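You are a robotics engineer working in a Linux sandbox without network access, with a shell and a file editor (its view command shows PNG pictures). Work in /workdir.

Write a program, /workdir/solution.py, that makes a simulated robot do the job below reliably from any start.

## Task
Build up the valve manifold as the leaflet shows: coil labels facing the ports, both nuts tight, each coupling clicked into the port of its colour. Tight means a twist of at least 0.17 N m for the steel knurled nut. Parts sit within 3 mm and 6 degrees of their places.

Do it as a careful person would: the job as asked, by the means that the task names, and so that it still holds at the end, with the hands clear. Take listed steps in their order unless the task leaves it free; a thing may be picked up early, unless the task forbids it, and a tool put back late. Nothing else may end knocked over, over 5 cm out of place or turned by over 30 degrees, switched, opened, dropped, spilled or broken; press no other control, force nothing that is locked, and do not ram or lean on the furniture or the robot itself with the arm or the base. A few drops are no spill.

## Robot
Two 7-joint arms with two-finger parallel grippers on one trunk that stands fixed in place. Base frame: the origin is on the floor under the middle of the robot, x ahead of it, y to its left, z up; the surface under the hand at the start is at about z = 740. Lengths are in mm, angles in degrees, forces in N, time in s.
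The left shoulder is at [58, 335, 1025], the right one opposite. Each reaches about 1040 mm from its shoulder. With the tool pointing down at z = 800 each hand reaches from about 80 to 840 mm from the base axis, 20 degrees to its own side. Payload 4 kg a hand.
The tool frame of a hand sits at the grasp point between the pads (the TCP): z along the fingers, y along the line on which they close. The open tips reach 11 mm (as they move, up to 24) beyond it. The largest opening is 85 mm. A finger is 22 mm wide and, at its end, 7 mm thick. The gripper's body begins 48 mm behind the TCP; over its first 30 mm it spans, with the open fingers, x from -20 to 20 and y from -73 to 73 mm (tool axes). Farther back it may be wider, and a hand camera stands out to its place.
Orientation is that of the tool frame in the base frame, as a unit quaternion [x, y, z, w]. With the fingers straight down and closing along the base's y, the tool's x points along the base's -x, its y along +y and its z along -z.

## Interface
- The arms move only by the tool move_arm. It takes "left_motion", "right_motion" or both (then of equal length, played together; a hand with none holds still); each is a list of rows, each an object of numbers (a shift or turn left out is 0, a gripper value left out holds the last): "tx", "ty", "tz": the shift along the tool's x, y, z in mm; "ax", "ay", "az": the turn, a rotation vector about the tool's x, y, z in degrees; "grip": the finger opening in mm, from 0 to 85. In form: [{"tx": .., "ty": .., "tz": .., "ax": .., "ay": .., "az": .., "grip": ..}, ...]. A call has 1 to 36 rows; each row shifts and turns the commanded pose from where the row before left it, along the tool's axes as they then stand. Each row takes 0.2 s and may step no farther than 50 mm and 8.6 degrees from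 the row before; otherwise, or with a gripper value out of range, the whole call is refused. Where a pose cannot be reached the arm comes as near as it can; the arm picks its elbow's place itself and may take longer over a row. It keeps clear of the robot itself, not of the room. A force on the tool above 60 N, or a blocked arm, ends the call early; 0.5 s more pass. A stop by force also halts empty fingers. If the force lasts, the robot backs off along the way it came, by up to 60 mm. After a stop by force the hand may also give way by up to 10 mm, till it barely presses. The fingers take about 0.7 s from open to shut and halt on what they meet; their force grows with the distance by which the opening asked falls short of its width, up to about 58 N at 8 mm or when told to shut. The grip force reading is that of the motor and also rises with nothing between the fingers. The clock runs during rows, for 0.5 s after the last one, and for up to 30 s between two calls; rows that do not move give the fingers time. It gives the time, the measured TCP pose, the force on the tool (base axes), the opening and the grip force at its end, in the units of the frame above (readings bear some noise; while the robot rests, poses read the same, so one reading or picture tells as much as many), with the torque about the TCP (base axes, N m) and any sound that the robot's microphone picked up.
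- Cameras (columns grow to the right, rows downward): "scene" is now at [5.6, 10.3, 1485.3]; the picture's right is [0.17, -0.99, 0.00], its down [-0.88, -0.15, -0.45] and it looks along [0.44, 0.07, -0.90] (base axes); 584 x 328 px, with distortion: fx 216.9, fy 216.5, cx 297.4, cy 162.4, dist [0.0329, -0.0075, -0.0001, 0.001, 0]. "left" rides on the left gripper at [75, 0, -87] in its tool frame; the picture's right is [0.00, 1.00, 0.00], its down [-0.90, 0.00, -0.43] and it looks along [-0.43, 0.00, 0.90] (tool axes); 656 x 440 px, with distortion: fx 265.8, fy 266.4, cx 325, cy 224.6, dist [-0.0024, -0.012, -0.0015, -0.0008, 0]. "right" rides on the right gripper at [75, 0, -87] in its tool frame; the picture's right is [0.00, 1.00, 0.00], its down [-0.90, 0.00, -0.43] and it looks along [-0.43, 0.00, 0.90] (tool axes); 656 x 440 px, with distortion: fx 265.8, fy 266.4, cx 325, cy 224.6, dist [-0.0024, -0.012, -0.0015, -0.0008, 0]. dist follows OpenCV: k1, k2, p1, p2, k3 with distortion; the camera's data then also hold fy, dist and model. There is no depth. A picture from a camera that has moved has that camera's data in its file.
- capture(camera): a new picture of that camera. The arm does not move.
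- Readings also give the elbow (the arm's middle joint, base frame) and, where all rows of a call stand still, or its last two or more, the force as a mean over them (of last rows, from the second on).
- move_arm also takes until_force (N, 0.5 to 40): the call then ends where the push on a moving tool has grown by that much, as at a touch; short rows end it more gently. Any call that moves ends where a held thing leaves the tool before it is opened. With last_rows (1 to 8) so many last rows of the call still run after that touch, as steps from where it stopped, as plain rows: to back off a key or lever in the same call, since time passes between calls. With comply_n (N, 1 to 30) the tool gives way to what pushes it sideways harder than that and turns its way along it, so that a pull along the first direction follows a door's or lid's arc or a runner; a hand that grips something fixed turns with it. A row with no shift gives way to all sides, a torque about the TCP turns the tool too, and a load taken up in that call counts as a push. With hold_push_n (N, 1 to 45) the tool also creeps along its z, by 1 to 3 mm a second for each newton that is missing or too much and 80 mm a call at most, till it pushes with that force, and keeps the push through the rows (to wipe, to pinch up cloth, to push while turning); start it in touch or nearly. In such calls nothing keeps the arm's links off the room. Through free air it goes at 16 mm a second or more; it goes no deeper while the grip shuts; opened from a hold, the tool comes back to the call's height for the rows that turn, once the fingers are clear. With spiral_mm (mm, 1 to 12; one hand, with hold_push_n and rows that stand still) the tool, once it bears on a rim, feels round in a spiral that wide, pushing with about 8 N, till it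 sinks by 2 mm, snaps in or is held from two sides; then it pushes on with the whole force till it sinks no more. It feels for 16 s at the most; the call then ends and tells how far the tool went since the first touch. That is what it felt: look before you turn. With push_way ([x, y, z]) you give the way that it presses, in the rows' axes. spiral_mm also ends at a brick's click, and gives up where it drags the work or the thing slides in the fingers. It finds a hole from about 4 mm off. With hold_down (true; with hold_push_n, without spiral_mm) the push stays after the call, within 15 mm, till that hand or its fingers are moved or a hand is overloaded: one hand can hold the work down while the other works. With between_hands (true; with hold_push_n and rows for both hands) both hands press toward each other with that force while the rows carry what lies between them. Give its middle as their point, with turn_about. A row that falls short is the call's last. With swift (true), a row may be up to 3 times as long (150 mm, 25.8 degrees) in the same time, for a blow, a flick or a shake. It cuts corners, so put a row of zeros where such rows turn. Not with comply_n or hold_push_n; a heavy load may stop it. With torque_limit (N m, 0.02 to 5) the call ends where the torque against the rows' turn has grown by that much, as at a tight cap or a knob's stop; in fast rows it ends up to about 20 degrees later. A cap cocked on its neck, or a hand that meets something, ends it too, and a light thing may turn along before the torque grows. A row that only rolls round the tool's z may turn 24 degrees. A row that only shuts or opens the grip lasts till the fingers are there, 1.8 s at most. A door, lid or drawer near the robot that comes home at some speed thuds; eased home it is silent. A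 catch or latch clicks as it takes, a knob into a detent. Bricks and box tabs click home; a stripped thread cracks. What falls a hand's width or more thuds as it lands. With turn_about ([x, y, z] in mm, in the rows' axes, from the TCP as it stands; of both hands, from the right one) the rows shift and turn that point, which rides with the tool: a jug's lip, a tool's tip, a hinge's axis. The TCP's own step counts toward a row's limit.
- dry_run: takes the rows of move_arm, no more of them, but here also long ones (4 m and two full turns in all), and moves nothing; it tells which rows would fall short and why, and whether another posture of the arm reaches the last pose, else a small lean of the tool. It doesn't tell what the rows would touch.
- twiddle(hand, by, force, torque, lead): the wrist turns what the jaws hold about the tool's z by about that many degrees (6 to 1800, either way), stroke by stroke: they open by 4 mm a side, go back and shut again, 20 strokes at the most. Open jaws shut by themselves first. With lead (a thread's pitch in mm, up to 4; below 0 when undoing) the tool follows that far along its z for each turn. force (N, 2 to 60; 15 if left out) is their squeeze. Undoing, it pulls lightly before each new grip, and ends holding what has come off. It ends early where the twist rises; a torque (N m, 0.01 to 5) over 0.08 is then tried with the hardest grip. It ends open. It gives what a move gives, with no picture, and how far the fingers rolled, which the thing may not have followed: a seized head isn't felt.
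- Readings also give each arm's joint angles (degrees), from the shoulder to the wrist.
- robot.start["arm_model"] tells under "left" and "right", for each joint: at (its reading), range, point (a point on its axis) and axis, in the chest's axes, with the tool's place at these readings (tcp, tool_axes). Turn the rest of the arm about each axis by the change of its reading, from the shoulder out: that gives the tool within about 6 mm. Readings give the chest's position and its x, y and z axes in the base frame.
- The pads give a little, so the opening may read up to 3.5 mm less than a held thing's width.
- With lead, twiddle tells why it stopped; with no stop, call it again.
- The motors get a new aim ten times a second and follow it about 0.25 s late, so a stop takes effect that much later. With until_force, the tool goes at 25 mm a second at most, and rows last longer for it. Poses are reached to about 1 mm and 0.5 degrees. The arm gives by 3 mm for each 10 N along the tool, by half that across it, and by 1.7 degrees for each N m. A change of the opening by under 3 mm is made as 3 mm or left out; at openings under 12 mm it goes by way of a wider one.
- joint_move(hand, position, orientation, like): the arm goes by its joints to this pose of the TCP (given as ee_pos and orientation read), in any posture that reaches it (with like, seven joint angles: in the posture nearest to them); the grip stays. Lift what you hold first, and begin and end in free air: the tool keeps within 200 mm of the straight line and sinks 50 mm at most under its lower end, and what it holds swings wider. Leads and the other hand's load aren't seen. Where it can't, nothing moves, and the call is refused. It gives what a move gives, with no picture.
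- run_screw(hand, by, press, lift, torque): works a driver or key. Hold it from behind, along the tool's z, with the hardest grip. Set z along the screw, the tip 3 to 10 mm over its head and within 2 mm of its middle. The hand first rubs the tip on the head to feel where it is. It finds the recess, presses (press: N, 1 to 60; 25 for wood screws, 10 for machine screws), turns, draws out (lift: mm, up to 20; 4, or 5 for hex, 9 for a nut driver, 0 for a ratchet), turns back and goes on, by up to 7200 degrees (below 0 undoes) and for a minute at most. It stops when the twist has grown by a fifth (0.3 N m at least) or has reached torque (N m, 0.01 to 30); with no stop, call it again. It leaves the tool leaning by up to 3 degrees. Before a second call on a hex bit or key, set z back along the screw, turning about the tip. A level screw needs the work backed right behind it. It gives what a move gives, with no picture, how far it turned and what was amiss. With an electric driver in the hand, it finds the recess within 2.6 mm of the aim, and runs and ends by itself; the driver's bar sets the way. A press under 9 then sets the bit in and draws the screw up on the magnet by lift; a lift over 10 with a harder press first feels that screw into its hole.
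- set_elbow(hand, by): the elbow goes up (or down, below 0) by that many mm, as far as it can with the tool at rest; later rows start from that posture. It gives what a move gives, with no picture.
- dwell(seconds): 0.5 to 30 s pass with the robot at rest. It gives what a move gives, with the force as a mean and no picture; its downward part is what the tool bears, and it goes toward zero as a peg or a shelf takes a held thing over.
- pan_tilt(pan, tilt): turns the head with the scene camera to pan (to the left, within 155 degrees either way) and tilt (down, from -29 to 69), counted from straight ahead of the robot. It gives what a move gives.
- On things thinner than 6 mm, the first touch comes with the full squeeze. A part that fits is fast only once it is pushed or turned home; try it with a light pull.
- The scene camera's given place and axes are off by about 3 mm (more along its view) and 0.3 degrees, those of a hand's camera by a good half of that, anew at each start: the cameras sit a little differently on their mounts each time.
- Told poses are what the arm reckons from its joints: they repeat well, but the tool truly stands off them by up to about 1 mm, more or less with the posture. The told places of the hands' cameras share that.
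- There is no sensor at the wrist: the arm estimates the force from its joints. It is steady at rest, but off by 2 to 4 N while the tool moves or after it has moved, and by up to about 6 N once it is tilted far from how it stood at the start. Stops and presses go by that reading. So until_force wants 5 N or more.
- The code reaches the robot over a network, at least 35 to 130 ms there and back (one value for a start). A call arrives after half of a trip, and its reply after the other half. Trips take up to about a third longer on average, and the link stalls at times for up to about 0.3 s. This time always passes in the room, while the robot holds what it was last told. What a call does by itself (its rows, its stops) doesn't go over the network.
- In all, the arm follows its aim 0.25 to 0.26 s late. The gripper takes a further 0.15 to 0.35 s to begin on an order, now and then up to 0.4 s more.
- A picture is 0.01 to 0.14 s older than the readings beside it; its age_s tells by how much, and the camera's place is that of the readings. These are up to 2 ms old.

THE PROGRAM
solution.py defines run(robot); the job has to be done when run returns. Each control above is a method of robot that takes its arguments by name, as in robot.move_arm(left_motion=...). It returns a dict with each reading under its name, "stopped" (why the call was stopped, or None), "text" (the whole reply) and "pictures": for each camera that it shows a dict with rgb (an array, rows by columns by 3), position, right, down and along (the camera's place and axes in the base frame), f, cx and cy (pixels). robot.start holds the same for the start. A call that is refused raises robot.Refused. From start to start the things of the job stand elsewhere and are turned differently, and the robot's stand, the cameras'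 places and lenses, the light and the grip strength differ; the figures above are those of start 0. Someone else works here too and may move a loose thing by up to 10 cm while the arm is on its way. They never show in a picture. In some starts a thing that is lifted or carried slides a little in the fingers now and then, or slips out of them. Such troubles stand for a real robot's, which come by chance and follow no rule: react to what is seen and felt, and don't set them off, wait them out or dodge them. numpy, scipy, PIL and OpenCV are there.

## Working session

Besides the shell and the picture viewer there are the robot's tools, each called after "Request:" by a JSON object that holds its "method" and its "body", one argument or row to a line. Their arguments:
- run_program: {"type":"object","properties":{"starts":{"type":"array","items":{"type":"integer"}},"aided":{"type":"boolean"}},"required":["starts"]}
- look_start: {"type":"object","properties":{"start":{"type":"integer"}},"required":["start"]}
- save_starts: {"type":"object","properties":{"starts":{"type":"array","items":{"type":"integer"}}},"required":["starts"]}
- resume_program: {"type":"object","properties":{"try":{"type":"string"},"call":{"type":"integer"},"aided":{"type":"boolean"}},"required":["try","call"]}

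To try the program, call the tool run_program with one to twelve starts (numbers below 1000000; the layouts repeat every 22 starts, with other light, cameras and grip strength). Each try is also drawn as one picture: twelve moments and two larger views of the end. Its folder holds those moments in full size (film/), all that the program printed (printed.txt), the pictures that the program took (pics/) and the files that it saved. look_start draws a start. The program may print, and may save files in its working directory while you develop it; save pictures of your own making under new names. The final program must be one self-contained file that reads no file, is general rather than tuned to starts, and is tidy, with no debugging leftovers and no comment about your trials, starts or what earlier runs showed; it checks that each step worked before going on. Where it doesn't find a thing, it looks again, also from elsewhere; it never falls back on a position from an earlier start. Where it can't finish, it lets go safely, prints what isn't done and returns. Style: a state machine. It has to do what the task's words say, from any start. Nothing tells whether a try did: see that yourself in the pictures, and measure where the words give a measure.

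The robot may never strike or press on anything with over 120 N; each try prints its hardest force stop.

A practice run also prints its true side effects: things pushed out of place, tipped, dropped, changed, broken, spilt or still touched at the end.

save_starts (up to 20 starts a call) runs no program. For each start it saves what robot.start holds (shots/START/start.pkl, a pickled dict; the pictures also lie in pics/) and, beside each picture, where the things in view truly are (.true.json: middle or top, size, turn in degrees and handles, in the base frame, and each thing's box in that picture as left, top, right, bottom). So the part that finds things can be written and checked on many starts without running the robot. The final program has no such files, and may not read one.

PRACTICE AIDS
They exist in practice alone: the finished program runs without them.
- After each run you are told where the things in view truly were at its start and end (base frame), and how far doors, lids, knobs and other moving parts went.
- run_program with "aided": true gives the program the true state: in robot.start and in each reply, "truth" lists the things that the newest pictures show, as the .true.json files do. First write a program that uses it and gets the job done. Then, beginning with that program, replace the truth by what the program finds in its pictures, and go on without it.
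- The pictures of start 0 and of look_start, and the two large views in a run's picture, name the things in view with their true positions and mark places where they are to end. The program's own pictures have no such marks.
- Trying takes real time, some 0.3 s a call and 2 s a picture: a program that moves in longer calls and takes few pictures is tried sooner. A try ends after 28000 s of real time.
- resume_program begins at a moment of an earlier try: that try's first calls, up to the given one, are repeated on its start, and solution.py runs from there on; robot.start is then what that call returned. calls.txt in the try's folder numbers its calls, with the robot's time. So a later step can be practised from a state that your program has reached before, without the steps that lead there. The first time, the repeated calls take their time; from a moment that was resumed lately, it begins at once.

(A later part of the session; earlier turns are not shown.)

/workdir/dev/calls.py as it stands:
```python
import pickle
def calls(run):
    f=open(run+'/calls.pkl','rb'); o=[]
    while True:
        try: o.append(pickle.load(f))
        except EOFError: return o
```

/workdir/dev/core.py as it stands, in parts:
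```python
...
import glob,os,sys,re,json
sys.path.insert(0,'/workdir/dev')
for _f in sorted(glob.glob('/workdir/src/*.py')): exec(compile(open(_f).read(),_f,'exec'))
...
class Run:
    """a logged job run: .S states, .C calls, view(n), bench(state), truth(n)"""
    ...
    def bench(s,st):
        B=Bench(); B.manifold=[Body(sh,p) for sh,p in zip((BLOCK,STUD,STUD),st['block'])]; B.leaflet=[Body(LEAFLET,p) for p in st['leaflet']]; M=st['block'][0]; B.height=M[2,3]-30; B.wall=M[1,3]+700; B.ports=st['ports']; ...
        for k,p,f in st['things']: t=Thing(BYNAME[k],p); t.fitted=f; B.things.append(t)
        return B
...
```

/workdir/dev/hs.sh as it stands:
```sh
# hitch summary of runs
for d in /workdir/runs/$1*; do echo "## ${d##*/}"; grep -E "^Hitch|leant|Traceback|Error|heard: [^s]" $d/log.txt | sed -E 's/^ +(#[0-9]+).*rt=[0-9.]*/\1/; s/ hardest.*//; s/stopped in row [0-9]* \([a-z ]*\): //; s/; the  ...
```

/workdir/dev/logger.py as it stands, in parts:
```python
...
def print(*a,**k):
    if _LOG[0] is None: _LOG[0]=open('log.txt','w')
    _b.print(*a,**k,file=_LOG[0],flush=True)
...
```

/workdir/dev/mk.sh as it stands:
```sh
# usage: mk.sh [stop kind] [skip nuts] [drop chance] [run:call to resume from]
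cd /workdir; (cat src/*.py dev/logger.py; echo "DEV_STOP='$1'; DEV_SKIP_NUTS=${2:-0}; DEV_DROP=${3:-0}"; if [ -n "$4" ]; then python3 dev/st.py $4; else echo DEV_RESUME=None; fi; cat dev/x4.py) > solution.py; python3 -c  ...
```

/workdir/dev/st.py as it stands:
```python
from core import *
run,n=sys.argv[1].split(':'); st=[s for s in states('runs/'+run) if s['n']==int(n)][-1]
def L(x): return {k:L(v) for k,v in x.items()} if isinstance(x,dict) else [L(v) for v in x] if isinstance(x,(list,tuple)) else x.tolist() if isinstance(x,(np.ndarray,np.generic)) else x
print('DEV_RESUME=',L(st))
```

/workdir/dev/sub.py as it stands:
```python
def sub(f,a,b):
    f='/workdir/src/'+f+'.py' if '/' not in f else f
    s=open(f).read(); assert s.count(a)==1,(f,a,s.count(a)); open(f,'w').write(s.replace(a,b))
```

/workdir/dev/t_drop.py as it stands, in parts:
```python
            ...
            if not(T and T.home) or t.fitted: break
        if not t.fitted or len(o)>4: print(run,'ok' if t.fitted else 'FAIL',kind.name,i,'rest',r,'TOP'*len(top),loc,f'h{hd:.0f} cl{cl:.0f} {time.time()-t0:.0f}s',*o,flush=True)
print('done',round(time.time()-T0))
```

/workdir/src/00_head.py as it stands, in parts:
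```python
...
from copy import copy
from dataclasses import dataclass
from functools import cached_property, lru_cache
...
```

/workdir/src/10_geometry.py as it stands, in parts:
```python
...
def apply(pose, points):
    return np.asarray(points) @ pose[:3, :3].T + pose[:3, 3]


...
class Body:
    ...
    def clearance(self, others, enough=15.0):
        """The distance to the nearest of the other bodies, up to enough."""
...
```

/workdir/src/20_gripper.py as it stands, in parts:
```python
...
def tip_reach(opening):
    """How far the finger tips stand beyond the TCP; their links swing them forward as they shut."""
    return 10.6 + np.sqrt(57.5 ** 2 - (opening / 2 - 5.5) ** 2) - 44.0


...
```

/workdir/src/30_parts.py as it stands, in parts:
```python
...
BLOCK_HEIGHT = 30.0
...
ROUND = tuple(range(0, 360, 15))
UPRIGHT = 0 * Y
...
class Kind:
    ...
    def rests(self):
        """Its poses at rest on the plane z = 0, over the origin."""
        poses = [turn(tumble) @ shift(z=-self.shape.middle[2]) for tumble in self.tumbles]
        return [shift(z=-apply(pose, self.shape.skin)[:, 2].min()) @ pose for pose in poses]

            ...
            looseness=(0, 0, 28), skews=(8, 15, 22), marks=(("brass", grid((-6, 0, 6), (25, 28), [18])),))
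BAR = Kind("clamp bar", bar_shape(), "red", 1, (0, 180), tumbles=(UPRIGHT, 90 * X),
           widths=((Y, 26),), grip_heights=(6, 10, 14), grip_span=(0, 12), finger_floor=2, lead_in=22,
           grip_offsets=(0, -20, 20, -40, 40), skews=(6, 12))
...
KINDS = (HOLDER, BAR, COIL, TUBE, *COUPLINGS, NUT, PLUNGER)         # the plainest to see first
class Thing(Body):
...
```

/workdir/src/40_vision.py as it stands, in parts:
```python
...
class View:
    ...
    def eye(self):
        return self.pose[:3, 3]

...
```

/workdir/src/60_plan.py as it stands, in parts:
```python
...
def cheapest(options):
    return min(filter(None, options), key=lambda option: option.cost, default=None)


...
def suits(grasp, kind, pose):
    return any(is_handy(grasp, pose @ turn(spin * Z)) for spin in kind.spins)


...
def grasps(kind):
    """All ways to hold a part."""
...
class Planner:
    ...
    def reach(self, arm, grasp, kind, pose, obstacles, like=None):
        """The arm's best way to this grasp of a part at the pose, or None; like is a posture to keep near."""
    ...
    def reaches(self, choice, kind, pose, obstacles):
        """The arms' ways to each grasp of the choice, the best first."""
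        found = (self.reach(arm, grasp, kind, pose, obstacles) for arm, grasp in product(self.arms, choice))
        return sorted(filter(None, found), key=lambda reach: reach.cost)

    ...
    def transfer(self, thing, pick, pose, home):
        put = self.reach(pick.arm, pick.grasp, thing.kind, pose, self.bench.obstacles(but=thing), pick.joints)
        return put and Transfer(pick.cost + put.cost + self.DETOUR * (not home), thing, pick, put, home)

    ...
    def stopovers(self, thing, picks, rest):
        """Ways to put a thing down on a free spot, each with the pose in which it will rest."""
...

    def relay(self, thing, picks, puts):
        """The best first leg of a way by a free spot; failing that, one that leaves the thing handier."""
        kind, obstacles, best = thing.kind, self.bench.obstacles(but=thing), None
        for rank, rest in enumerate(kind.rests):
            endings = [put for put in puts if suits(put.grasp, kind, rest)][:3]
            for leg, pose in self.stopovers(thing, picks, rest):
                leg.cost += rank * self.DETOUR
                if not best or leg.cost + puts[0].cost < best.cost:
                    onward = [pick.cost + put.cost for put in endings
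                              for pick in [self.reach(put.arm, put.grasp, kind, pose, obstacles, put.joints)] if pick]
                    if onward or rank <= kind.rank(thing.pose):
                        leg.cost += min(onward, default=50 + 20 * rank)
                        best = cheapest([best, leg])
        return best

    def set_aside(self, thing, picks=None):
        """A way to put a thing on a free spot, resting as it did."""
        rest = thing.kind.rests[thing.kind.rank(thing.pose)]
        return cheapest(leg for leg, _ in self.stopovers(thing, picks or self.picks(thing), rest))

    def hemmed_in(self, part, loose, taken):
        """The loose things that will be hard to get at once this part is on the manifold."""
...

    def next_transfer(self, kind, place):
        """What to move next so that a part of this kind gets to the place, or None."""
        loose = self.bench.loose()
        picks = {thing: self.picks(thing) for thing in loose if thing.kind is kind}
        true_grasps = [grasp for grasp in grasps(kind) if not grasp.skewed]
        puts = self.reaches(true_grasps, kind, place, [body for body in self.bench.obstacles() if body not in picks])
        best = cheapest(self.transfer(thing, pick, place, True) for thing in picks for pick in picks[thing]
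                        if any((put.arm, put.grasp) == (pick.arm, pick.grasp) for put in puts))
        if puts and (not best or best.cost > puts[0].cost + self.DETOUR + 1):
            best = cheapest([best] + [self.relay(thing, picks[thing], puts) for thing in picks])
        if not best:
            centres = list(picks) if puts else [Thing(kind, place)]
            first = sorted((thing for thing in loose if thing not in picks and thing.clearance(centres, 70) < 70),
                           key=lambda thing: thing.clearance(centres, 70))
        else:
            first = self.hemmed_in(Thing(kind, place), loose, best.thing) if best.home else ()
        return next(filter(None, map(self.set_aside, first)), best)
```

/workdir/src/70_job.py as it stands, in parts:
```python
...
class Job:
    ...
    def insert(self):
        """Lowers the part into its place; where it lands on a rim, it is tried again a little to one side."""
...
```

```bash
cd /workdir && cat > /tmp/e4.py <<'EOF'
import sys; sys.path.insert(0,'/workdir/dev')
from sub import sub
s=open('/workdir/src/60_plan.py').read()
a=s.index('    def relay('); b=s.index('    def set_aside(')
s=s[:a]+'''    def relay(self, thing, picks, puts):
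        """The best first leg of a way by a free spot, from where the thing can be fitted or else be turned further upright."""
        kind, obstacles, best = thing.kind, self.bench.obstacles(but=thing), None
        for rank, rest in enumerate(kind.rests):
            sequels = [(put.cost, put.arm, put.grasp, put.joints) for put in puts if suits(put.grasp, kind, rest)][:3]
            sequels += [(30 * rank, arm, grasp, None) for arm, grasp in product(self.arms, grasps(kind))
                        if any(suits(grasp, kind, better) for better in kind.rests[:rank]) and suits(grasp, kind, rest)]
            for (leg, pose), (cost, arm, grasp, like) in product(self.stopovers(thing, picks, rest), sequels):
                cost += leg.cost + rank * self.DETOUR
                if not best or cost < best.cost:
                    pick = self.reach(arm, grasp, kind, pose, obstacles, like)
                    best = cheapest([best, pick and replace(leg, cost=cost + pick.cost)])
        return best

'''+s[b:]
a=s.index('    def next_transfer(')
s=s[:a]+'''    def way_home(self, things, place):
        """The best first move toward the place, of any of these like things."""
        kind, picks = things[0].kind, {thing: self.picks(thing) for thing in things}
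        true_grasps = [grasp for grasp in grasps(kind) if not grasp.skewed]
        puts = self.reaches(true_grasps, kind, place, [body for body in self.bench.obstacles() if body not in things])
        best = cheapest(self.transfer(thing, pick, place, True) for thing in things for pick in picks[thing]
                        if any((put.arm, put.grasp) == (pick.arm, pick.grasp) for put in puts))
        if puts and (not best or best.cost > puts[0].cost + self.DETOUR + 1):
            best = cheapest([best] + [self.relay(thing, picks[thing], puts) for thing in things])
        return best

    def next_transfer(self, kind, place):
        """What to move next so that a part of this kind gets to the place, or None. What has fallen on the block goes first."""
        loose, part = self.bench.loose(), Thing(kind, place)
        strays = [thing for thing in loose if thing.lowest > self.bench.height + BLOCK_HEIGHT - 3]
        things = [thing for thing in strays or loose if thing.kind is kind]
        best = self.way_home(things, place) if things else cheapest(map(self.set_aside, strays))
        if best:
            first = self.hemmed_in(part, loose, best.thing) if best.home else ()
        else:
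            nearness = {thing: thing.clearance([other for other in things + strays + [part] if other is not thing], 70)
                        for thing in loose if things or strays}
            first = sorted((thing for thing in nearness if nearness[thing] < 70), key=nearness.get)
        return next(filter(None, map(self.set_aside, first)), best)


'''
open('/workdir/src/60_plan.py','w').write(s)
sub('00_head','import dataclass','import dataclass, replace')
sub('30_parts',''', (0, 180), tumbles=(UPRIGHT, 90 * X),
''',''', (0, 180),
''')
EOF
python3 /tmp/e4.py; sed -i 's/or len(o)>4:/or len(o)>7:/' dev/t_drop.py; (timeout 560 python3 dev/t_drop.py "[0,5,9,12]" 1 20 > /tmp/a.txt 2>&1 & timeout 560 python3 dev/t_drop.py "[2,11,20,21]" 2 20 > /tmp/b.txt 2>&1; wait); cat /tmp/a.txt /tmp/b.txt
```

```text
0 FAIL coil 6 rest 3  [  35. -156.  -14.] h44 cl4 7s coi coi *>3 *>3 *>3 *>3 *>3 *>3 *>3 *>3 *>3
5 FAIL coil 7 rest 3  [-220.  -88.  -14.] h11 cl60 7s coi *>3 *>3 *>3 *>3 *>3 *>3 *>3 *>3 *>3
9 FAIL plunger 0 rest 1  [-107.  181.  -25.] h-20 cl1 8s plu plu cor>0 coi>0
12 FAIL coil 6 rest 2  [-306. -290.  -14.] h-38 cl60 8s coi coi *>2 *>2 *>2 *>2 *>2 *>2 *>2 *>2 *>2
12 FAIL plunger 0 rest 1 TOP [ 2. 74.  5.] h48 cl7 3s nut>0 cor>0
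done 272
2 FAIL blue coupling 14 rest 0  [-45. 167. -22.] h170 cl7 1s
2 FAIL coil 6 rest 3  [ 101. -151.  -14.] h-34 cl12 8s coi *>3 red>0 coi *>3 *>3 *>3 *>3 *>3 *>3 *>3 *>3 *>3
2 FAIL coil 8 rest 2  [  51. -174.  -14.] h-39 cl27 6s *>2 *>2 *>2 *>2 *>2 *>2 *>2 *>2 *>2
2 FAIL coil 6 rest 0  [ 50. -78. -12.] h0 cl7 2s coi red>0 coi
2 FAIL coil 6 rest 4  [ 75.  45. -12.] h-82 cl21 8s coi red>0 coi *>4 *>4 *>4 *>4 *>4 *>4 *>4 *>4 *>4
2 FAIL coil 8 rest 2  [ 105. -202.  -14.] h-129 cl60 6s *>2 *>2 *>2 *>2 *>2 *>2 *>2 *>2 *>2
11 FAIL coil 8 rest 3  [  96. -208.  -14.] h-125 cl26 6s *>3 *>3 *>3 *>3 *>3 *>3 *>3 *>3 *>3
11 FAIL coil 6 rest 4 TOP [-37. -34.  18.] h27 cl4 1s cla>0
11 FAIL plunger 2 rest 1 TOP [  0. -75.   5.] h68 cl0 2s cla>0
11 FAIL coil 6 rest 1 TOP [-22.  21.  24.] h-36 cl1 1s cla>0
11 FAIL clamp bar 9 rest 0  [ 46. -45. -24.] h0 cl3 1s
20 FAIL coil 6 rest 3  [  12. -160.  -14.] h-163 cl2 8s coi coi>0 coi cla>0 *>3 *>3 *>3 *>3 *>3 *>3 *>3 *>3
20 FAIL plunger 1 rest 1  [-82.  15. -25.] h72 cl4 5s plu cor>0 cla>0 nut>0
20 FAIL coil 6 rest 4  [124. -73. -12.] h1 cl14 2s coi coi red>0 cla>0
20 FAIL blue coupling 14 rest 0 TOP [-35.  53.   8.] h74 cl6 1s
20 FAIL red coupling 13 rest 0  [ 51.  14. -22.] h90 cl19 1s
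21 FAIL plunger 0 rest 1  [-80. -59. -25.] h110 cl2 5s plu plu nut>0 coi>0
21 FAIL coil 8 rest 2  [   2. -173.  -14.] h-38 cl10 7s *>2 *>2 *>2 *>2 *>2 *>2 *>2 *>2 *>2
21 FAIL coil 7 rest 3  [  41. -161.  -14.] h13 cl8 8s nut>0 coi *>3 *>3 *>3 *>3 *>3 *>3 *>3 *>3 *>3
21 FAIL clamp bar 9 rest 0  [ 83.   9. -24.] h0 cl11 3s blu>0 gre>0
21 FAIL coil 7 rest 4  [  40. -236.  -12.] h-156 cl60 9s nut>0 coi *>4 *>4 *>4 *>4 *>4 *>4 *>4 *>4 *>4
done 300
```

```bash
cd /workdir && cat > /tmp/e5.py <<'EOF'
import sys; sys.path.insert(0,'/workdir/dev')
from sub import sub
sub('60_plan','''    floors = [(np.eye(4), kind.finger_floor)] + [(rest, 1.0) for rest in kind.rests]
    depths = [(at[2, 3] - floor - PAD_HALF_WIDTH * abs(at[2, 0])) / -at[2, 2]
              for rest, floor in floors if is_handy(Grasp(tips, width), rest) for at in [rest @ tips]]
''','''    pads, camera = np.outer((-1, 1), PAD_HALF_WIDTH * X), [CAMERA_CORNER - tip_reach(width) * Z]
    floors = [(np.eye(4), (pads, kind.finger_floor)), *product(kind.rests, ((pads, 1), (camera, 10)))]
    depths = [(apply(rest @ tips, corners)[:, 2].min() - floor) / -(rest @ tips)[2, 2]
              for rest, (corners, floor) in floors if is_handy(Grasp(tips, width), rest)]
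''')
sub('20_gripper','''PAD_HALF_WIDTH = 11.0
''','''CAMERA_CORNER = np.array([104, 0, -77])
PAD_HALF_WIDTH = 11.0
''')
EOF
cat > dev/t_gl.py <<'EOF'
from core import *
for k in KINDS[1:5]+KINDS[-2:]:
  for g in grasps(k):
    if not g.skewed: print(k.name[:5],g.width,'x',g.hold[:3,0].round(1)+0,'z',g.hold[:3,2].round(1)+0,apply(g.hold,tip_reach(g.width)*Z).round()+0,round(g.cost,1),[i for i,r in enumerate(k.rests) if suits(g,k,r)])
EOF
python3 dev/t_gl.py | sed -E 's/\. / /g; s/ +/ /g' > /tmp/g0.txt; python3 /tmp/e5.py; python3 dev/t_gl.py | sed -E 's/\. / /g; s/ +/ /g' > /tmp/g1.txt; diff /tmp/g0.txt /tmp/g1.txt | grep '^[<>]' | grep -v clamp| head -70
```

```text
< coil 32 x [ 0 -0.5 0.9] z [0 0.9 0.5] [ 0 9 23.] 0.0 [4]
< coil 32 x [ 0 -0.7 0.7] z [0 0.7 0.7] [ 0 7 25.] 0.0 [4]
> coil 32 x [ 0 -0.7 0.7] z [0 0.7 0.7] [ 0 5 23.] 0.0 [4]
< coil 32 x [ 0 -0.7 -0.7] z [ 0 -0.7 0.7] [ 0 -7 25.] 0.0 [1, 4]
> coil 32 x [ 0 -0.7 -0.7] z [ 0 -0.7 0.7] [ 0 -5 23.] 0.0 [1, 4]
< coil 32 x [ 0 0.5 -0.9] z [ 0 -0.9 -0.5] [ 0 -1 32.] 3.0 [0, 1]
< coil 32 x [ 0 -0.5 -0.9] z [ 0 0.9 -0.5] [ 0 1 32.] 3.0 [0]
< coil 32 x [0 0.7 0.7] z [ 0 -0.7 0.7] [ 0 -7 25.] 0.0 [1, 4]
< coil 32 x [0 0.5 0.9] z [ 0 -0.9 0.5] [ 0 -9 23.] 0.0 [1, 4]
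> coil 32 x [0 0.7 0.7] z [ 0 -0.7 0.7] [ 0 -5 23.] 0.0 [1, 4]
< coil 36 x [-0.7 -0.7 0 ] z [-0.7 0.7 0 ] [-7 7 18.] 2.0 [3]
> coil 36 x [-0.7 -0.7 0 ] z [-0.7 0.7 0 ] [-3 3 18.] 2.0 [3]
< coil 36 x [ 0.7 -0.7 0 ] z [-0.7 -0.7 0 ] [-7 -7 18.] 2.0 [1, 3]
> coil 36 x [ 0.7 -0.7 0 ] z [-0.7 -0.7 0 ] [-5 -5 18.] 2.0 [1, 3]
< coil 36 x [0.7 0.7 0 ] z [ 0.7 -0.7 0 ] [ 7 -7 18.] 2.0 [1, 2]
> coil 36 x [0.7 0.7 0 ] z [ 0.7 -0.7 0 ] [ 3 -3 18.] 2.0 [1, 2]
< coil 36 x [ 0.7 -0.7 0 ] z [0.7 0.7 0 ] [ 7 7 18.] 2.0 [2]
> coil 36 x [ 0.7 -0.7 0 ] z [0.7 0.7 0 ] [ 3 3 18.] 2.0 [2]
< coil 36 x [-0.7 0.7 0 ] z [-0.7 -0.7 0 ] [-7 -7 18.] 2.0 [1, 3]
> coil 36 x [-0.7 0.7 0 ] z [-0.7 -0.7 0 ] [-3 -3 18.] 2.0 [1, 3]
< coil 36 x [-0.7 -0.7 0 ] z [ 0.7 -0.7 0 ] [ 7 -7 18.] 2.0 [1, 2]
> coil 36 x [-0.7 -0.7 0 ] z [ 0.7 -0.7 0 ] [ 5 -5 18.] 2.0 [1, 2]
< core 14.7 x [0.5 0 0.9] z [-0.9 0 0.5] [-9 0 36.] 0.0 [1, 2]
< core 14.7 x [-0.5 0 -0.9] z [ 0.9 0 -0.5] [ 1 0 34.] 0.0 [0, 1]
< core 14.7 x [ 0.5 0 -0.9] z [-0.9 0 -0.5] [-4 0 33.] 0.0 [0, 1]
< core 14.7 x [-0.5 0 0.9] z [0.9 0 0.5] [ 3 0 33.] 0.0 [1, 2]
< core 14.7 x [0.7 0 0.7] z [ 0.7 0 -0.7] [-1 0 32.] 0.0 [0, 1]
< green 16 x [ 0.7 0 -0.7] z [0.7 0 0.7] [-1 0 23.] 0.0 [0]
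< green 16 x [0.7 0 0.7] z [ 0.7 0 -0.7] [-1 0 21.] 0.0 [0]
< nut 23.2 x [0.5 0 0.9] z [-0.9 0 0.5] [-4 0 6.] 0.5 [1, 2]
< nut 23.2 x [0.7 0 0.7] z [-0.7 0 0.7] [-4 0 8.] 1.0 [1, 2]
< nut 23.2 x [-0.5 0 -0.9] z [ 0.9 0 -0.5] [ 5 0 12.] 0.0 [0, 1]
< nut 23.2 x [-0.7 0 -0.7] z [ 0.7 0 -0.7] [ 3 0 10.] 0.0 [0, 1]
> nut 23.2 x [-0.7 0 -0.7] z [ 0.7 0 -0.7] [ 3 0 12.] 1.0 [0, 1]
< nut 23.2 x [ 0.7 0 -0.7] z [-0.7 0 -0.7] [-3 0 10.] 0.0 [0, 1]
< nut 23.2 x [ 0.5 0 -0.9] z [-0.9 0 -0.5] [-5 0 12.] 0.0 [0, 1]
> nut 23.2 x [ 0.7 0 -0.7] z [-0.7 0 -0.7] [-3 0 12.] 0.5 [0, 1]
< nut 23.2 x [0.7 0 0.7] z [ 0.7 0 -0.7] [ 3 0 10.] 0.0 [0, 1]
> nut 23.2 x [0.7 0 0.7] z [ 0.7 0 -0.7] [-1 0 11.] 3.0 [0, 1]
< plung 10 x [ 0.7 0 -0.7] z [0.7 0 0.7] [-4 0 16.] 2.5 [1]
< plung 10 x [0.7 0 0.7] z [ 0.7 0 -0.7] [-4 0 24.] 2.5 [0, 1]
```

```bash
cd /workdir && cat > /tmp/e6.py <<'EOF'
import sys; sys.path.insert(0,'/workdir/dev')
from sub import sub
sub('60_plan','''def level_grasp(kind, closing, approach, width, point):
    """The grasp at a point of a part, as deep as the surfaces that it will rest on allow; None if the pads barely bear on it."""''',
'''def level_grasp(kind, closing, approach, width, point, shy):
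    """The grasp at a point of a part, as deep as the surfaces that it will rest on allow; None if the pads barely bear on it.

    A shy grasp keeps the camera off them as well, even where that is on the lower side."""''')
sub('60_plan','''((pads, 1), (camera, 10)))]''','''[(pads, 1)] + [(camera, 10)] * shy)]''')
sub('60_plan','''width, max(0, 6 - bearing))''','''width, max(0, 6 - bearing) + shy)''')
sub('60_plan','''    for (rank, (axis, width)), offset, side, pitch in product(enumerate(kind.widths), kind.grip_offsets, (1, -1), ROUND):
''','''    choices = (False, True), enumerate(kind.widths), kind.grip_offsets, (1, -1), ROUND
    for shy, (rank, (axis, width)), offset, side, pitch in product(*choices):
''')
sub('60_plan','''(offset, 0, height))
''','''(offset, 0, height), shy)
''')
EOF
python3 /tmp/e6.py; python3 dev/t_gl.py | cut -c1-5 | uniq -c;  (timeout 560 python3 dev/t_drop.py "[0,5,9,12]" 1 20 > /tmp/a.txt 2>&1 & timeout 560 python3 dev/t_drop.py "[2,11,20,21]" 2 20 > /tmp/b.txt 2>&1; wait); cat /tmp/a.txt /tmp/b.txt
```

```text
     45 clamp
     89 coil 
     33 core 
     31 green
     31 nut 2
     21 plung
9 FAIL plunger 0 rest 1  [-107.  181.  -25.] h-20 cl1 10s plu plu cor>0 coi>0
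12 FAIL plunger 0 rest 1 TOP [ 2. 74.  5.] h48 cl7 3s nut>0 cor>0
done 345
2 FAIL blue coupling 14 rest 0  [-45. 167. -22.] h170 cl7 1s
2 FAIL coil 6 rest 0  [ 50. -78. -12.] h0 cl7 2s coi red>0 coi
11 FAIL coil 6 rest 4 TOP [-37. -34.  18.] h27 cl4 1s cla>0
11 FAIL plunger 2 rest 1 TOP [  0. -75.   5.] h68 cl0 2s cla>0
11 FAIL coil 6 rest 1 TOP [-22.  21.  24.] h-36 cl1 1s cla>0
11 FAIL clamp bar 9 rest 0  [ 46. -45. -24.] h0 cl3 1s
20 ok coil 6 rest 3  [  12. -160.  -14.] h-163 cl2 7s coi coi>0 coi cla>0 *>3 *>1 *>0 *
20 FAIL plunger 1 rest 1  [-82.  15. -25.] h72 cl4 7s plu cor>0 cla>0 nut>0
20 FAIL coil 6 rest 4  [124. -73. -12.] h1 cl14 3s coi coi red>0 cla>0
20 FAIL blue coupling 14 rest 0 TOP [-35.  53.   8.] h74 cl6 1s
20 FAIL red coupling 13 rest 0  [ 51.  14. -22.] h90 cl19 1s
21 FAIL plunger 0 rest 1  [-80. -59. -25.] h110 cl2 6s plu plu nut>0 coi>0
21 FAIL clamp bar 9 rest 0  [ 83.   9. -24.] h0 cl11 5s blu>0 gre>0
done 365
```

```bash
cd /workdir; bash dev/mk.sh none 1 0.3
```

```text
(no output)
```

Request:
{"method": "run_program", "body": {
  "starts": [101,102,103,104,105,107],
  "aided": true
}}

```text
start 101: the program ran to its end; ended at 2632 s after 1819 calls; force stops 0; side effects: wv blue on the floor; picture: runs/019_start101/film.png
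truly, at the start (base frame, mm): valve plunger middle [679.0, -174.0, 758.0], turned 169.0 degrees; brass core tube middle [633.0, 17.0, 765.0], turned -88.0 degrees; black solenoid coil middle [590.0, -455.0, 758.0], turned 74.0 degrees; valve plunger middle [488.0, -199.0, 758.0], turned -142.0 degrees; brass core tube middle [640.0, 66.0, 765.0], turned 157.0 degrees; black solenoid coil middle [399.0, -255.0, 758.0], turned 137.0 degrees; valve plunger middle [526.0, -117.0, 758.0], turned 91.0 degrees; brass core tube middle [515.0, -149.0, 765.0], turned -179.0 degrees; black solenoid coil middle [767.0, -425.0, 758.0], turned 2.0 degrees; red clamp bar middle [728.0, -166.0, 746.0], turned -86.0 degrees; blue outlet coupling middle [468.0, -142.0, 748.0], turned 96.0 degrees; red outlet coupling middle [502.0, -292.0, 748.0], turned -49.0 degrees; green outlet coupling middle [791.0, 8.0, 748.0], turned 50.0 degrees; steel knurled nut middle [638.0, -529.0, 748.0], turned -125.0 degrees; steel knurled nut middle [576.0, -387.0, 748.0], turned -39.0 degrees; valve parts holder middle [555.0, 45.0, 749.0], turned -90.0 degrees
truly, at the end (base frame, mm): black solenoid coil middle [623.0, -156.0, 788.0], turned -90.0 degrees; black solenoid coil middle [624.0, -265.0, 788.0], turned -91.0 degrees; black solenoid coil middle [623.0, -210.0, 788.0], turned -90.0 degrees; red clamp bar middle [617.0, -210.0, 812.0], turned -90.0 degrees; red outlet coupling middle [573.0, -210.0, 781.0], turned -180.0 degrees; green outlet coupling middle [573.0, -264.0, 781.0], turned 164.0 degrees; steel knurled nut middle [617.0, -112.0, 832.0], turned -78.0 degrees; steel knurled nut middle [617.0, -308.0, 832.0], turned -12.0 degrees; valve parts holder middle [555.0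, 45.0, 749.0], turned -90.0 degrees
tasks left 3 hitches 20

start 102: the program ran to its end; ended at 1548 s after 1071 calls; force stops 0; side effects: none; picture: runs/019_start102/film.png
truly, at the start (base frame, mm): valve plunger middle [545.0, 148.0, 758.0], turned 36.0 degrees; brass core tube middle [786.0, 50.0, 765.0], turned 6.0 degrees; black solenoid coil middle [720.0, -486.0, 758.0], turned -17.0 degrees; valve plunger middle [513.0, 156.0, 758.0], turned -112.0 degrees; brass core tube middle [508.0, -268.0, 765.0], turned -166.0 degrees; black solenoid coil middle [660.0, -608.0, 758.0], turned 6.0 degrees; valve plunger middle [769.0, -118.0, 758.0], turned 107.0 degrees; brass core tube middle [707.0, 9.0, 765.0], turned 118.0 degrees; black solenoid coil middle [585.0, -417.0, 758.0], turned -134.0 degrees; red clamp bar middle [724.0, -318.0, 746.0], turned -134.0 degrees; blue outlet coupling middle [598.0, 157.0, 748.0], turned 137.0 degrees; red outlet coupling middle [652.0, -88.0, 748.0], turned -26.0 degrees; green outlet coupling middle [710.0, -105.0, 748.0], turned 65.0 degrees; steel knurled nut middle [439.0, -123.0, 748.0], turned -132.0 degrees; steel knurled nut middle [595.0, -514.0, 748.0], turned 41.0 degrees; valve parts holder middle [555.0, 45.0, 749.0], turned -90.0 degrees
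truly, at the end (base frame, mm): black solenoid coil middle [624.0, -210.0, 788.0], turned -90.0 degrees; brass core tube middle [617.0, -156.0, 790.0], turned -166.0 degrees; black solenoid coil middle [624.0, -264.0, 788.0], turned -90.0 degrees; black solenoid coil middle [624.0, -156.0, 788.0], turned -90.0 degrees; red clamp bar middle [617.0, -210.0, 812.0], turned -90.0 degrees; blue outlet coupling middle [616.0, 182.0, 748.0], turned -126.0 degrees; red outlet coupling middle [652.0, -88.0, 748.0], turned -26.0 degrees; green outlet coupling middle [598.0, 139.0, 748.0], turned 98.0 degrees; steel knurled nut middle [617.0, -308.0, 832.0], turned -138.0 degrees; steel knurled nut middle [617.0, -112.0, 832.0], turned 72.0 degrees; valve parts holder middle [555.0, 45.0, 749.0], turned -90.0 degrees
tasks left 7 hitches 14

start 103: the program ran to its end; ended at 1698 s after 1121 calls; force stops 0; side effects: none; picture: runs/019_start103/film.png
truly, at the start (base frame, mm): valve plunger middle [719.0, -45.0, 758.0], turned -159.0 degrees; brass core tube middle [335.0, 74.0, 765.0], turned -131.0 degrees; black solenoid coil middle [691.0, -167.0, 758.0], turned 166.0 degrees; valve plunger middle [670.0, 162.0, 758.0], turned 150.0 degrees; brass core tube middle [651.0, 57.0, 765.0], turned -55.0 degrees; black solenoid coil middle [636.0, -361.0, 758.0], turned -128.0 degrees; valve plunger middle [477.0, -75.0, 758.0], turned 154.0 degrees; brass core tube middle [755.0, -15.0, 765.0], turned -154.0 degrees; black solenoid coil middle [756.0, -337.0, 758.0], turned 59.0 degrees; red clamp bar middle [525.0, -200.0, 746.0], turned -96.0 degrees; blue outlet coupling middle [482.0, 23.0, 748.0], turned -121.0 degrees; red outlet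 coupling middle [418.0, 114.0, 748.0], turned -5.0 degrees; green outlet coupling middle [735.0, 141.0, 748.0], turned 127.0 degrees; steel knurled nut middle [771.0, -256.0, 748.0], turned -177.0 degrees; steel knurled nut middle [454.0, -414.0, 748.0], turned 148.0 degrees; valve parts holder middle [555.0, 145.0, 749.0], turned -90.0 degrees
truly, at the end (base frame, mm): brass core tube middle [617.0, -57.0, 790.0], turned 154.0 degrees; black solenoid coil middle [423.0, 40.0, 758.0], turned -150.0 degrees; brass core tube middle [617.0, -110.0, 790.0], turned -51.0 degrees; black solenoid coil middle [636.0, -361.0, 758.0], turned -128.0 degrees; brass core tube middle [594.0, -114.0, 779.0], turned -119.0 degrees; black solenoid coil middle [756.0, -337.0, 758.0], turned 59.0 degrees; red clamp bar middle [366.0, 16.0, 746.0], turned -55.0 degrees; blue outlet coupling middle [482.0, 23.0, 748.0], turned -121.0 degrees; red outlet coupling middle [418.0, 114.0, 748.0], turned -5.0 degrees; green outlet coupling middle [735.0, 141.0, 748.0], turned 127.0 degrees; steel knurled nut middle [771.0, -256.0, 748.0], turned -177.0 degrees; steel knurled nut middle [454.0, -414.0, 748.0], turned 148.0 degrees; valve parts holder middle [555.0, 145.0, 749.0], turned -90.0 degrees
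tasks left 18 hitches 17

start 104: the program ran to its end; ended at 844 s after 480 calls; force stops 0; side effects: none; picture: runs/019_start104/film.png
truly, at the start (base frame, mm): valve plunger middle [462.0, 4.0, 758.0], turned -118.0 degrees; brass core tube middle [644.0, 6.0, 765.0], turned -16.0 degrees; black solenoid coil middle [367.0, -496.0, 758.0], turned 140.0 degrees; valve plunger middle [685.0, 45.0, 758.0], turned 118.0 degrees; brass core tube middle [788.0, -26.0, 765.0], turned 170.0 degrees; black solenoid coil middle [494.0, -384.0, 758.0], turned 137.0 degrees; valve plunger middle [677.0, 157.0, 758.0], turned 179.0 degrees; brass core tube middle [479.0, -308.0, 765.0], turned 130.0 degrees; black solenoid coil middle [686.0, -352.0, 758.0], turned -18.0 degrees; red clamp bar middle [691.0, -193.0, 746.0], turned 80.0 degrees; blue outlet coupling middle [356.0, 63.0, 748.0], turned 12.0 degrees; red outlet coupling middle [710.0, -37.0, 748.0], turned 124.0 degrees; green outlet coupling middle [736.0, 50.0, 748.0], turned -76.0 degrees; steel knurled nut middle [508.0, -260.0, 748.0], turned 120.0 degrees; steel knurled nut middle [778.0, -192.0, 748.0], turned 143.0 degrees; valve parts holder middle [555.0, 45.0, 749.0], turned -90.0 degrees
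truly, at the end (base frame, mm): valve plunger middle [555.0, -57.0, 745.0], turned 142.0 degrees; brass core tube middle [361.0, -270.0, 765.0], turned -46.0 degrees; black solenoid coil middle [367.0, -496.0, 758.0], turned 140.0 degrees; valve plunger middle [617.0, -156.0, 774.0], turned 118.0 degrees; brass core tube middle [788.0, -26.0, 765.0], turned 170.0 degrees; black solenoid coil middle [494.0, -384.0, 758.0], turned 137.0 degrees; valve plunger middle [617.0, -210.0, 774.0], turned 164.0 degrees; brass core tube middle [479.0, -308.0, 765.0], turned 130.0 degrees; black solenoid coil middle [686.0, -352.0, 758.0], turned -18.0 degrees; red clamp bar middle [420.0, -14.0, 746.0], turned 90.0 degrees; blue outlet coupling middle [356.0, 63.0, 748.0], turned 12.0 degrees; red outlet coupling middle [351.0, -174.0, 748.0], turned 150.0 degrees; green outlet coupling middle [828.0, 37.0, 748.0], turned 32.0 degrees; steel knurled nut middle [508.0, -260.0, 748.0], turned 120.0 degrees; steel knurled nut middle [778.0, -192.0, 748.0], turned 143.0 degrees; valve parts holder middle [555.0, 45.0, 749.0], turned -90.0 degrees
tasks left 21 hitches 12

start 105: the program ran to its end; ended at 1871 s after 1253 calls; force stops 0; side effects: none; picture: runs/019_start105/film.png
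truly, at the start (base frame, mm): valve plunger middle [666.0, 28.0, 758.0], turned -59.0 degrees; brass core tube middle [654.0, 101.0, 765.0], turned 3.0 degrees; black solenoid coil middle [458.0, -127.0, 758.0], turned 12.0 degrees; valve plunger middle [500.0, 140.0, 758.0], turned -87.0 degrees; brass core tube middle [488.0, -251.0, 765.0], turned 145.0 degrees; black solenoid coil middle [617.0, -519.0, 758.0], turned 2.0 degrees; valve plunger middle [411.0, -144.0, 758.0], turned 165.0 degrees; brass core tube middle [777.0, 14.0, 765.0], turned 178.0 degrees; black solenoid coil middle [731.0, -420.0, 758.0], turned 24.0 degrees; red clamp bar middle [464.0, -431.0, 746.0], turned -152.0 degrees; blue outlet coupling middle [689.0, -42.0, 748.0], turned 29.0 degrees; red outlet coupling middle [432.0, -51.0, 748.0], turned -157.0 degrees; green outlet coupling middle [640.0, 166.0, 748.0], turned -68.0 degrees; steel knurled nut middle [705.0, -241.0, 748.0], turned -2.0 degrees; steel knurled nut middle [734.0, -305.0, 748.0], turned 90.0 degrees; valve parts holder middle [555.0, 45.0, 749.0], turned -90.0 degrees
truly, at the end (base frame, mm): black solenoid coil middle [623.0, -156.0, 788.0], turned -90.0 degrees; brass core tube middle [617.0, -156.0, 790.0], turned 146.0 degrees; black solenoid coil middle [624.0, -264.0, 788.0], turned -91.0 degrees; black solenoid coil middle [624.0, -210.0, 788.0], turned -90.0 degrees; red clamp bar middle [483.0, -404.0, 748.0], turned -140.0 degrees; blue outlet coupling middle [689.0, -42.0, 748.0], turned 29.0 degrees; red outlet coupling middle [432.0, -51.0, 748.0], turned -157.0 degrees; green outlet coupling middle [640.0, 166.0, 748.0], turned -68.0 degrees; steel knurled nut middle [705.0, -241.0,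 748.0], turned -2.0 degrees; steel knurled nut middle [734.0, -305.0, 748.0], turned 90.0 degrees; valve parts holder middle [555.0, 45.0, 749.0], turned -90.0 degrees
tasks left 14 hitches 18

start 107: the program ran to its end; ended at 1302 s after 725 calls; force stops 0; side effects: none; picture: runs/019_start107/film.png
truly, at the start (base frame, mm): valve plunger middle [438.0, 1.0, 758.0], turned 154.0 degrees; brass core tube middle [341.0, -136.0, 765.0], turned 163.0 degrees; black solenoid coil middle [698.0, -403.0, 758.0], turned 96.0 degrees; valve plunger middle [514.0, 204.0, 758.0], turned 74.0 degrees; brass core tube middle [709.0, 111.0, 765.0], turned -43.0 degrees; black solenoid coil middle [645.0, -604.0, 758.0], turned -137.0 degrees; valve plunger middle [551.0, 144.0, 758.0], turned -7.0 degrees; brass core tube middle [535.0, -199.0, 765.0], turned -44.0 degrees; black solenoid coil middle [502.0, -395.0, 758.0], turned -82.0 degrees; red clamp bar middle [734.0, -225.0, 746.0], turned -95.0 degrees; blue outlet coupling middle [430.0, -209.0, 748.0], turned 143.0 degrees; red outlet coupling middle [481.0, -305.0, 748.0], turned -177.0 degrees; green outlet coupling middle [661.0, -82.0, 748.0], turned -175.0 degrees; steel knurled nut middle [384.0, -447.0, 748.0], turned 66.0 degrees; steel knurled nut middle [592.0, -430.0, 748.0], turned -62.0 degrees; valve parts holder middle [555.0, 45.0, 749.0], turned -90.0 degrees
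truly, at the end (base frame, mm): brass core tube middle [617.0, -156.0, 790.0], turned 102.0 degrees; black solenoid coil middle [624.0, -265.0, 788.0], turned -90.0 degrees; brass core tube middle [617.0, -210.0, 790.0], turned -58.0 degrees; black solenoid coil middle [623.0, -210.0, 788.0], turned -90.0 degrees; black solenoid coil middle [623.0, -156.0, 788.0], turned -90.0 degrees; red clamp bar middle [617.0, -211.0, 812.0], turned -90.0 degrees; blue outlet coupling middle [574.0, -156.0, 781.0], turned 14.0 degrees; red outlet coupling middle [574.0, -210.0, 781.0], turned -102.0 degrees; green outlet coupling middle [573.0, -264.0, 781.0], turned 28.0 degrees; steel knurled nut middle [617.0, -308.0, 832.0], turned 165.0 degrees; steel knurled nut middle [617.0, -112.0, 832.0], turned -76.0 degrees; valve parts holder middle [555.0, 45.0, 749.0], turned -90.0 degrees
tasks left 0 hitches 6
```

```bash
cd /workdir; for d in runs/019*; do echo "## $d"; grep -E "^Hitch|leant|Traceback|Error" $d/log.txt | sed -E 's/^ +(#[0-9]+).*rt=[0-9.]*/\1/; s/ hardest.*//; s/Hitch: //; s/\.[0-9]//g' | cut -c1-90 | uniq -c | sed -E 's/^ +//; s/^1 //' | head -16 | tr '\n' ';'; echo; done
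```

```text
## runs/019_start101
DEV DROP core tube[618,-155,913];DEV DROP core tube[617,-209,872];DEV DROP coil[539,-186,867];DEV DROP coil[608,-180,895];the blue coupling is not where it was;DEV DROP coil[599,-250,895];DEV DROP coil[369,-129,830];DEV DROP clamp bar[617,-210,892];DEV DROP nut[617,-308,911];11 no blue coupling is found within reach;
## runs/019_start102
the plunger is not where it was;DEV DROP plunger[549,96,844];the nut is not where it was;DEV DROP green coupling[545,-13,825];DEV DROP green coupling[546,-43,888];the left hand was stopped: stopped (left hand): the held thing left the tool; the commande;8 no green coupling is found within reach;
## runs/019_start103
DEV DROP plunger[661,130,843];DEV DROP plunger[504,-70,843];DEV DROP plunger[436,-179,834];DEV DROP plunger[483,-110,987];the plunger is not where it was;DEV DROP core tube[642,28,893];DEV DROP core tube[630,-144,892];DEV DROP clamp bar[379,-19,826];9 no core tube is found within reach;
## runs/019_start104
DEV DROP plunger[540,-76,849];5 no plunger is found within reach;the fingers missed the plunger;the plunger is not where it was;the fingers missed the plunger;3 no plunger is found within reach;
## runs/019_start105
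DEV DROP plunger[614,-215,858];the plunger is not where it was;no plunger is found within reach;DEV DROP core tube[653,95,849];DEV DROP coil[616,-288,908];DEV DROP coil[574,-238,895];DEV DROP coil[548,-235,868];DEV DROP clamp bar[484,-402,834];10 no clamp bar is found within reach;
## runs/019_start107
DEV DROP plunger[599,-139,874];there is no room for the fingers at the plunger;the right hand was stopped: stopped in row 5 (right hand): the held thing left the tool; t;DEV DROP nut[447,-409,849];DEV DROP blue coupling[443,-218,847];DEV DROP blue coupling[468,-154,822];
```

```bash
cd /workdir && cat > dev/after.sh <<'EOF'
# usage: after.sh run pattern n [nth]: the summary lines after the nth match
awk -v p="$2" -v k=${4:-1} '$0~p{c++} c>=k' /workdir/runs/$1/log.txt | grep -E "^Hitch|^ (seek|plan|orient|SITS|pinp)|heard|review gone: [a-z]" | sed -E 's/^ +(#[0-9]+).*rt=[0-9.]*/\1/; s/\| ok.*//; s/([0-9][0-9])\.[0-9]/\1/g; s/ coupling//g; s/\| last [^:]*:[0-9.]*/|/' | cut -c1-150 | head -$3
EOF
cat > dev/t_tr.py <<'EOF'
# usage: t_tr.py run name : changes of the true places of things with that name
from core import *
R=Run(sys.argv[1]); seen=[]
for n,c in enumerate(R.C):
    for t in c[2].get('truth') or []:
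        if sys.argv[2] in t['name'] and t['centre'][2]<800 and not any(norm(np.subtract(t['centre'],s))<3 for s in seen): seen.append(t['centre']); print(n,t['name'][:5],[int(x) for x in t['centre']],int(t['yaw']),t['tilt'],end='; ')
print()
EOF
echo 101; python3 dev/t_tr.py 019_start101 blue; bash dev/after.sh 019_start101 "DROP coil" 9 2; echo 102;  python3 dev/t_tr.py 019_start102 coupling; bash dev/after.sh 019_start102 "DROP green" 22 1
```

```text
101
0 blue  [468, -142, 748] 96 90; 188 blue  [205, 75, 745] 16 121; 189 blue  [-60, 375, 8] -103 90; 190 blue  [-77, 303, 8] 77 90; 
Hitch: DEV DROP coil[608,-180,895]
 seek 5 0s missing ['coil'] doubts | coil[351,-91,765]/90:0.88
 seek 35 6s missing [] doubts | coil[398,-193,758]/0:0.86
 plan 1s coil[398,-193,758]/0:0.86 home=True  left w32 lean 15/15 cost 0.6,2.2 to [609,-155,817]
 orient 4 coil[398,-193,757]/0:0.80 ev 0.45 
 plan 1s coil[398,-193,757]/0:0.80 home=True  left w32 lean 15/15 cost 0.5,2.2 to [609,-155,817]
 review gone: blue[469,-142,748]/90:0.00 
Hitch: the blue is not where it was
 seek 5 0s missing ['blue'] doubts | coil[397,-193,757]/0:0.82
102
0 blue  [598, 157, 748] 137 90; 0 red o [652, -88, 748] -26 90; 0 green [710, -105, 748] 65 90; 355 green [550, -59, 748] -28 91; 356 green [542, -56, 748] -20 90; 396 green [479, -135, 758] 155 52; 397 green [434, -106, 748] 155 90; 444 blue  [605, 166, 748] 54 90; 444 green [598, 138, 748] -82 90; 445 blue  [616, 182, 748] -126 90; 
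Hitch: DEV DROP green[545,-13,825]
 seek 5 1s missing ['green'] doubts green[542,-56,748]/90:0.48 | nut[617,-308,833]/0:0.73
 seek 4 1s missing [] doubts | green[542,-55,748]/90:0.59
 plan 2s green[542,-55,748]/90:0.59 home=True  left w16 lean 30/60 cost 7.9,5.6 to [553,-264,802]
 orient 4 green[542,-55,748]/90:0.66 ev 0.38 
 plan 2s green[542,-55,748]/90:0.66 home=True  left w16 lean 30/60 cost 7.9,5.6 to [553,-264,802]
 pinpoint green[542,-56,748]/90:0.71 moved [-0.0,-0.1,-0.1]
 pinpoint green[542,-56,748]/90:0.73 moved [0.0,-0.1,0.0]
 pinpoint green[542,-56,748]/90:0.78 moved [-0.0,-0.0,-0.0]
#396 heard: thud
Hitch: DEV DROP green[546,-43,888]
 seek 5 1s missing ['green'] doubts green[434,-106,748]/90:0.52 green[567,-256,778]/90:0.30 | nut[617,-308,833]/0:0.73
 seek 4 1s missing [] doubts | green[434,-106,748]/90:0.59
 plan 3s green[434,-106,748]/90:0.59 home=True  left w16 lean 45/45 cost 3.0,3.5 to [555,-264,805]
 orient 4 green[434,-106,747]/90:0.62 ev 0.43 
 plan 3s green[434,-106,747]/90:0.62 home=True  left w16 lean 45/45 cost 3.0,3.5 to [555,-264,805]
 pinpoint green[434,-106,748]/90:0.60 moved [-0.0,0.0,0.0]
 pinpoint green[434,-106,748]/90:0.64 moved [-0.1,0.4,0.1]
 pinpoint green[434,-106,748]/90:0.63 moved [-0.1,0.1,0.2]
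#444 heard: thud stopped (left hand): the held thing left the tool; the commanded pose is now the measured one
Hitch: the left hand was stopped: stopped (left hand): the held thing left the tool; the commanded pose is now the measured one
 seek 5 1s missing ['green'] doubts | nut[617,-308,833]/0:0.73
```

```bash
cd /workdir && echo 104; python3 dev/t_tr.py 019_start104 plunger; bash dev/after.sh 019_start104 "DROP plunger" 24 1; echo 105;  python3 dev/t_tr.py 019_start105 bar; bash dev/after.sh 019_start105 "DROP clamp" 6 1; python3 dev/t_tr.py 019_start105 plunger;  bash dev/after.sh 019_start105 "DROP plunger" 14 1; echo 103;  bash dev/after.sh 019_start103 "DROP core" 5 2
```

```text
104
0 valve [462, 4, 758] -118 0; 0 valve [685, 45, 758] 118 0; 0 valve [677, 157, 758] 179 0; 74 valve [555, -57, 746] 148 87; 97 valve [617, -156, 798] 118 0; 98 valve [618, -155, 794] 118 0; 99 valve [617, -156, 774] 118 0; 115 valve [618, -209, 798] 164 0; 116 valve [617, -210, 792] 164 0; 117 valve [617, -210, 774] 164 0; 
Hitch: DEV DROP plunger[540,-76,849]
 seek 5 5s missing [] doubts | plunger[551,-55,745]/90:0.59
 plan 2s plunger[684,44,758]/0:0.67 home=True  right w10 lean 15/15 cost 0.5,5.7 to [614,-161,798]
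 pinpoint plunger[685,45,758]/0:0.54 moved [0.0,0.0,0.0]
 pinpoint plunger[685,45,758]/0:0.48 moved [-0.3,-0.1,0.0]
 pinpoint plunger[685,45,758]/0:0.45 moved [-0.4,-0.3,0.0]
 SITS True 1 plunger 0.73 [-0.3,0.0,-0.4] [0.1,-0.2,-0.0]
 plan 2s plunger[678,156,758]/0:0.51 home=True  left w10 lean 15/15 cost 0.4,5.8 to [614,-205,798]
 pinpoint plunger[677,157,758]/0:0.45 moved [-0.1,0.1,-0.0]
 pinpoint plunger[677,157,758]/0:0.49 moved [0.4,-0.6,-0.1]
 pinpoint plunger[677,157,758]/0:0.55 moved [-0.3,0.3,0.0]
 SITS True 1 plunger 0.65 [0.1,-0.4,0.4] [0.3,-0.1,0.0]
 plan 1s clamp bar[690,-192,746]/0:0.86 home=False  right w26 lean 0/0 cost 0.7,0.1 to [420,-15,766]
 pinpoint clamp bar[691,-192,746]/0:0.91 moved [-0.0,-0.2,-0.2]
 pinpoint clamp bar[691,-193,746]/0:0.86 moved [-0.1,-0.5,-0.2]
 pinpoint clamp bar[691,-193,746]/0:0.82 moved [-0.0,-0.2,-0.1]
 plan 1s None
Hitch: no plunger is found within reach
 seek 5 5s missing ['plunger'] doubts plunger[553,-217,775]/90:0.44 plunger[553,-163,775]/90:0.41 plunger[613,-148,788]/0:0.38 | clamp bar[420,-13,746
 seek 4 2s missing [] doubts | plunger[554,-149,775]/90:0.52
 plan 2s plunger[554,-149,775]/90:0.52 home=False  left w36 lean 0/0 cost 7.6,2.1 to [360,-270,764]
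 orient 4 plunger[554,-147,773]/90:0.35 ev 0.14 
 orient 4 plunger[554,-147,772]/90:0.47 ev 0.40 
 plan 1s None
105
0 red c [464, -431, 746] -152 0; 478 red c [483, -404, 748] -140 1; 
Hitch: DEV DROP clamp bar[484,-402,834]
 seek 5 1s missing ['clamp bar'] doubts | coil[623,-263,788]/0:0.72
 seek 35 4s missing ['clamp bar'] doubts | coil[623,-263,788]/0:0.72
 plan 0s None
Hitch: no clamp bar is found within reach
 seek 35 4s missing ['clamp bar'] doubts | coil[623,-263,788]/0:0.72
0 valve [666, 28, 758] -59 0; 0 valve [500, 140, 758] -87 0; 0 valve [411, -144, 758] 165 0; 65 valve [617, -157, 798] 90 0; 66 valve [617, -157, 792] 90 0; 67 valve [617, -156, 774] 90 0; 81 valve [617, -210, 774] -71 1; 127 valve [616, -265, 798] 122 0; 128 valve [616, -265, 792] 122 0; 129 valve [618, -264, 774] 122 0; 
Hitch: DEV DROP plunger[614,-215,858]
 SITS True 4 plunger 0.70 [-0.1,0.1,0.0] [0.2,0.1,0.0]
 plan 2s plunger[500,139,758]/0:0.63 home=True  left w10 lean 30/30 cost 1.5,6.8 to [616,-250,799]
 review gone: plunger[500,145,758]/0:0.13 
Hitch: the plunger is not where it was
 seek 5 3s missing [] doubts | plunger[539,120,745]/90:0.54
 plan 1s None
Hitch: no plunger is found within reach
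 seek 5 4s missing [] doubts | plunger[499,140,758]/0:0.65
 plan 2s plunger[499,140,758]/0:0.65 home=True  left w10 lean 30/30 cost 1.6,7.0 to [605,-257,799]
 pinpoint plunger[499,139,758]/0:0.51 moved [-0.1,0.1,-0.1]
 pinpoint plunger[500,139,758]/0:0.57 moved [0.2,0.1,-0.2]
 pinpoint plunger[499,140,758]/0:0.57 moved [-0.2,0.4,-0.5]
 SITS True 1 plunger 0.60 [0.1,-0.1,-0.4] [0.1,0.1,0.0]
103
Hitch: DEV DROP core tube[630,-144,892]
 seek 5 1s missing [] doubts | core tube[594,-114,779]/95:0.64
 plan 2s clamp bar[524,-200,746]/0:0.91 home=False  right w26 lean 0/0 cost 4.1,2.6 to [380,-19,766]
 pinpoint clamp bar[525,-199,746]/0:0.89 moved [-0.0,0.0,0.2]
 pinpoint clamp bar[524,-199,747]/0:0.87 moved [-0.1,0.0,0.1]
```

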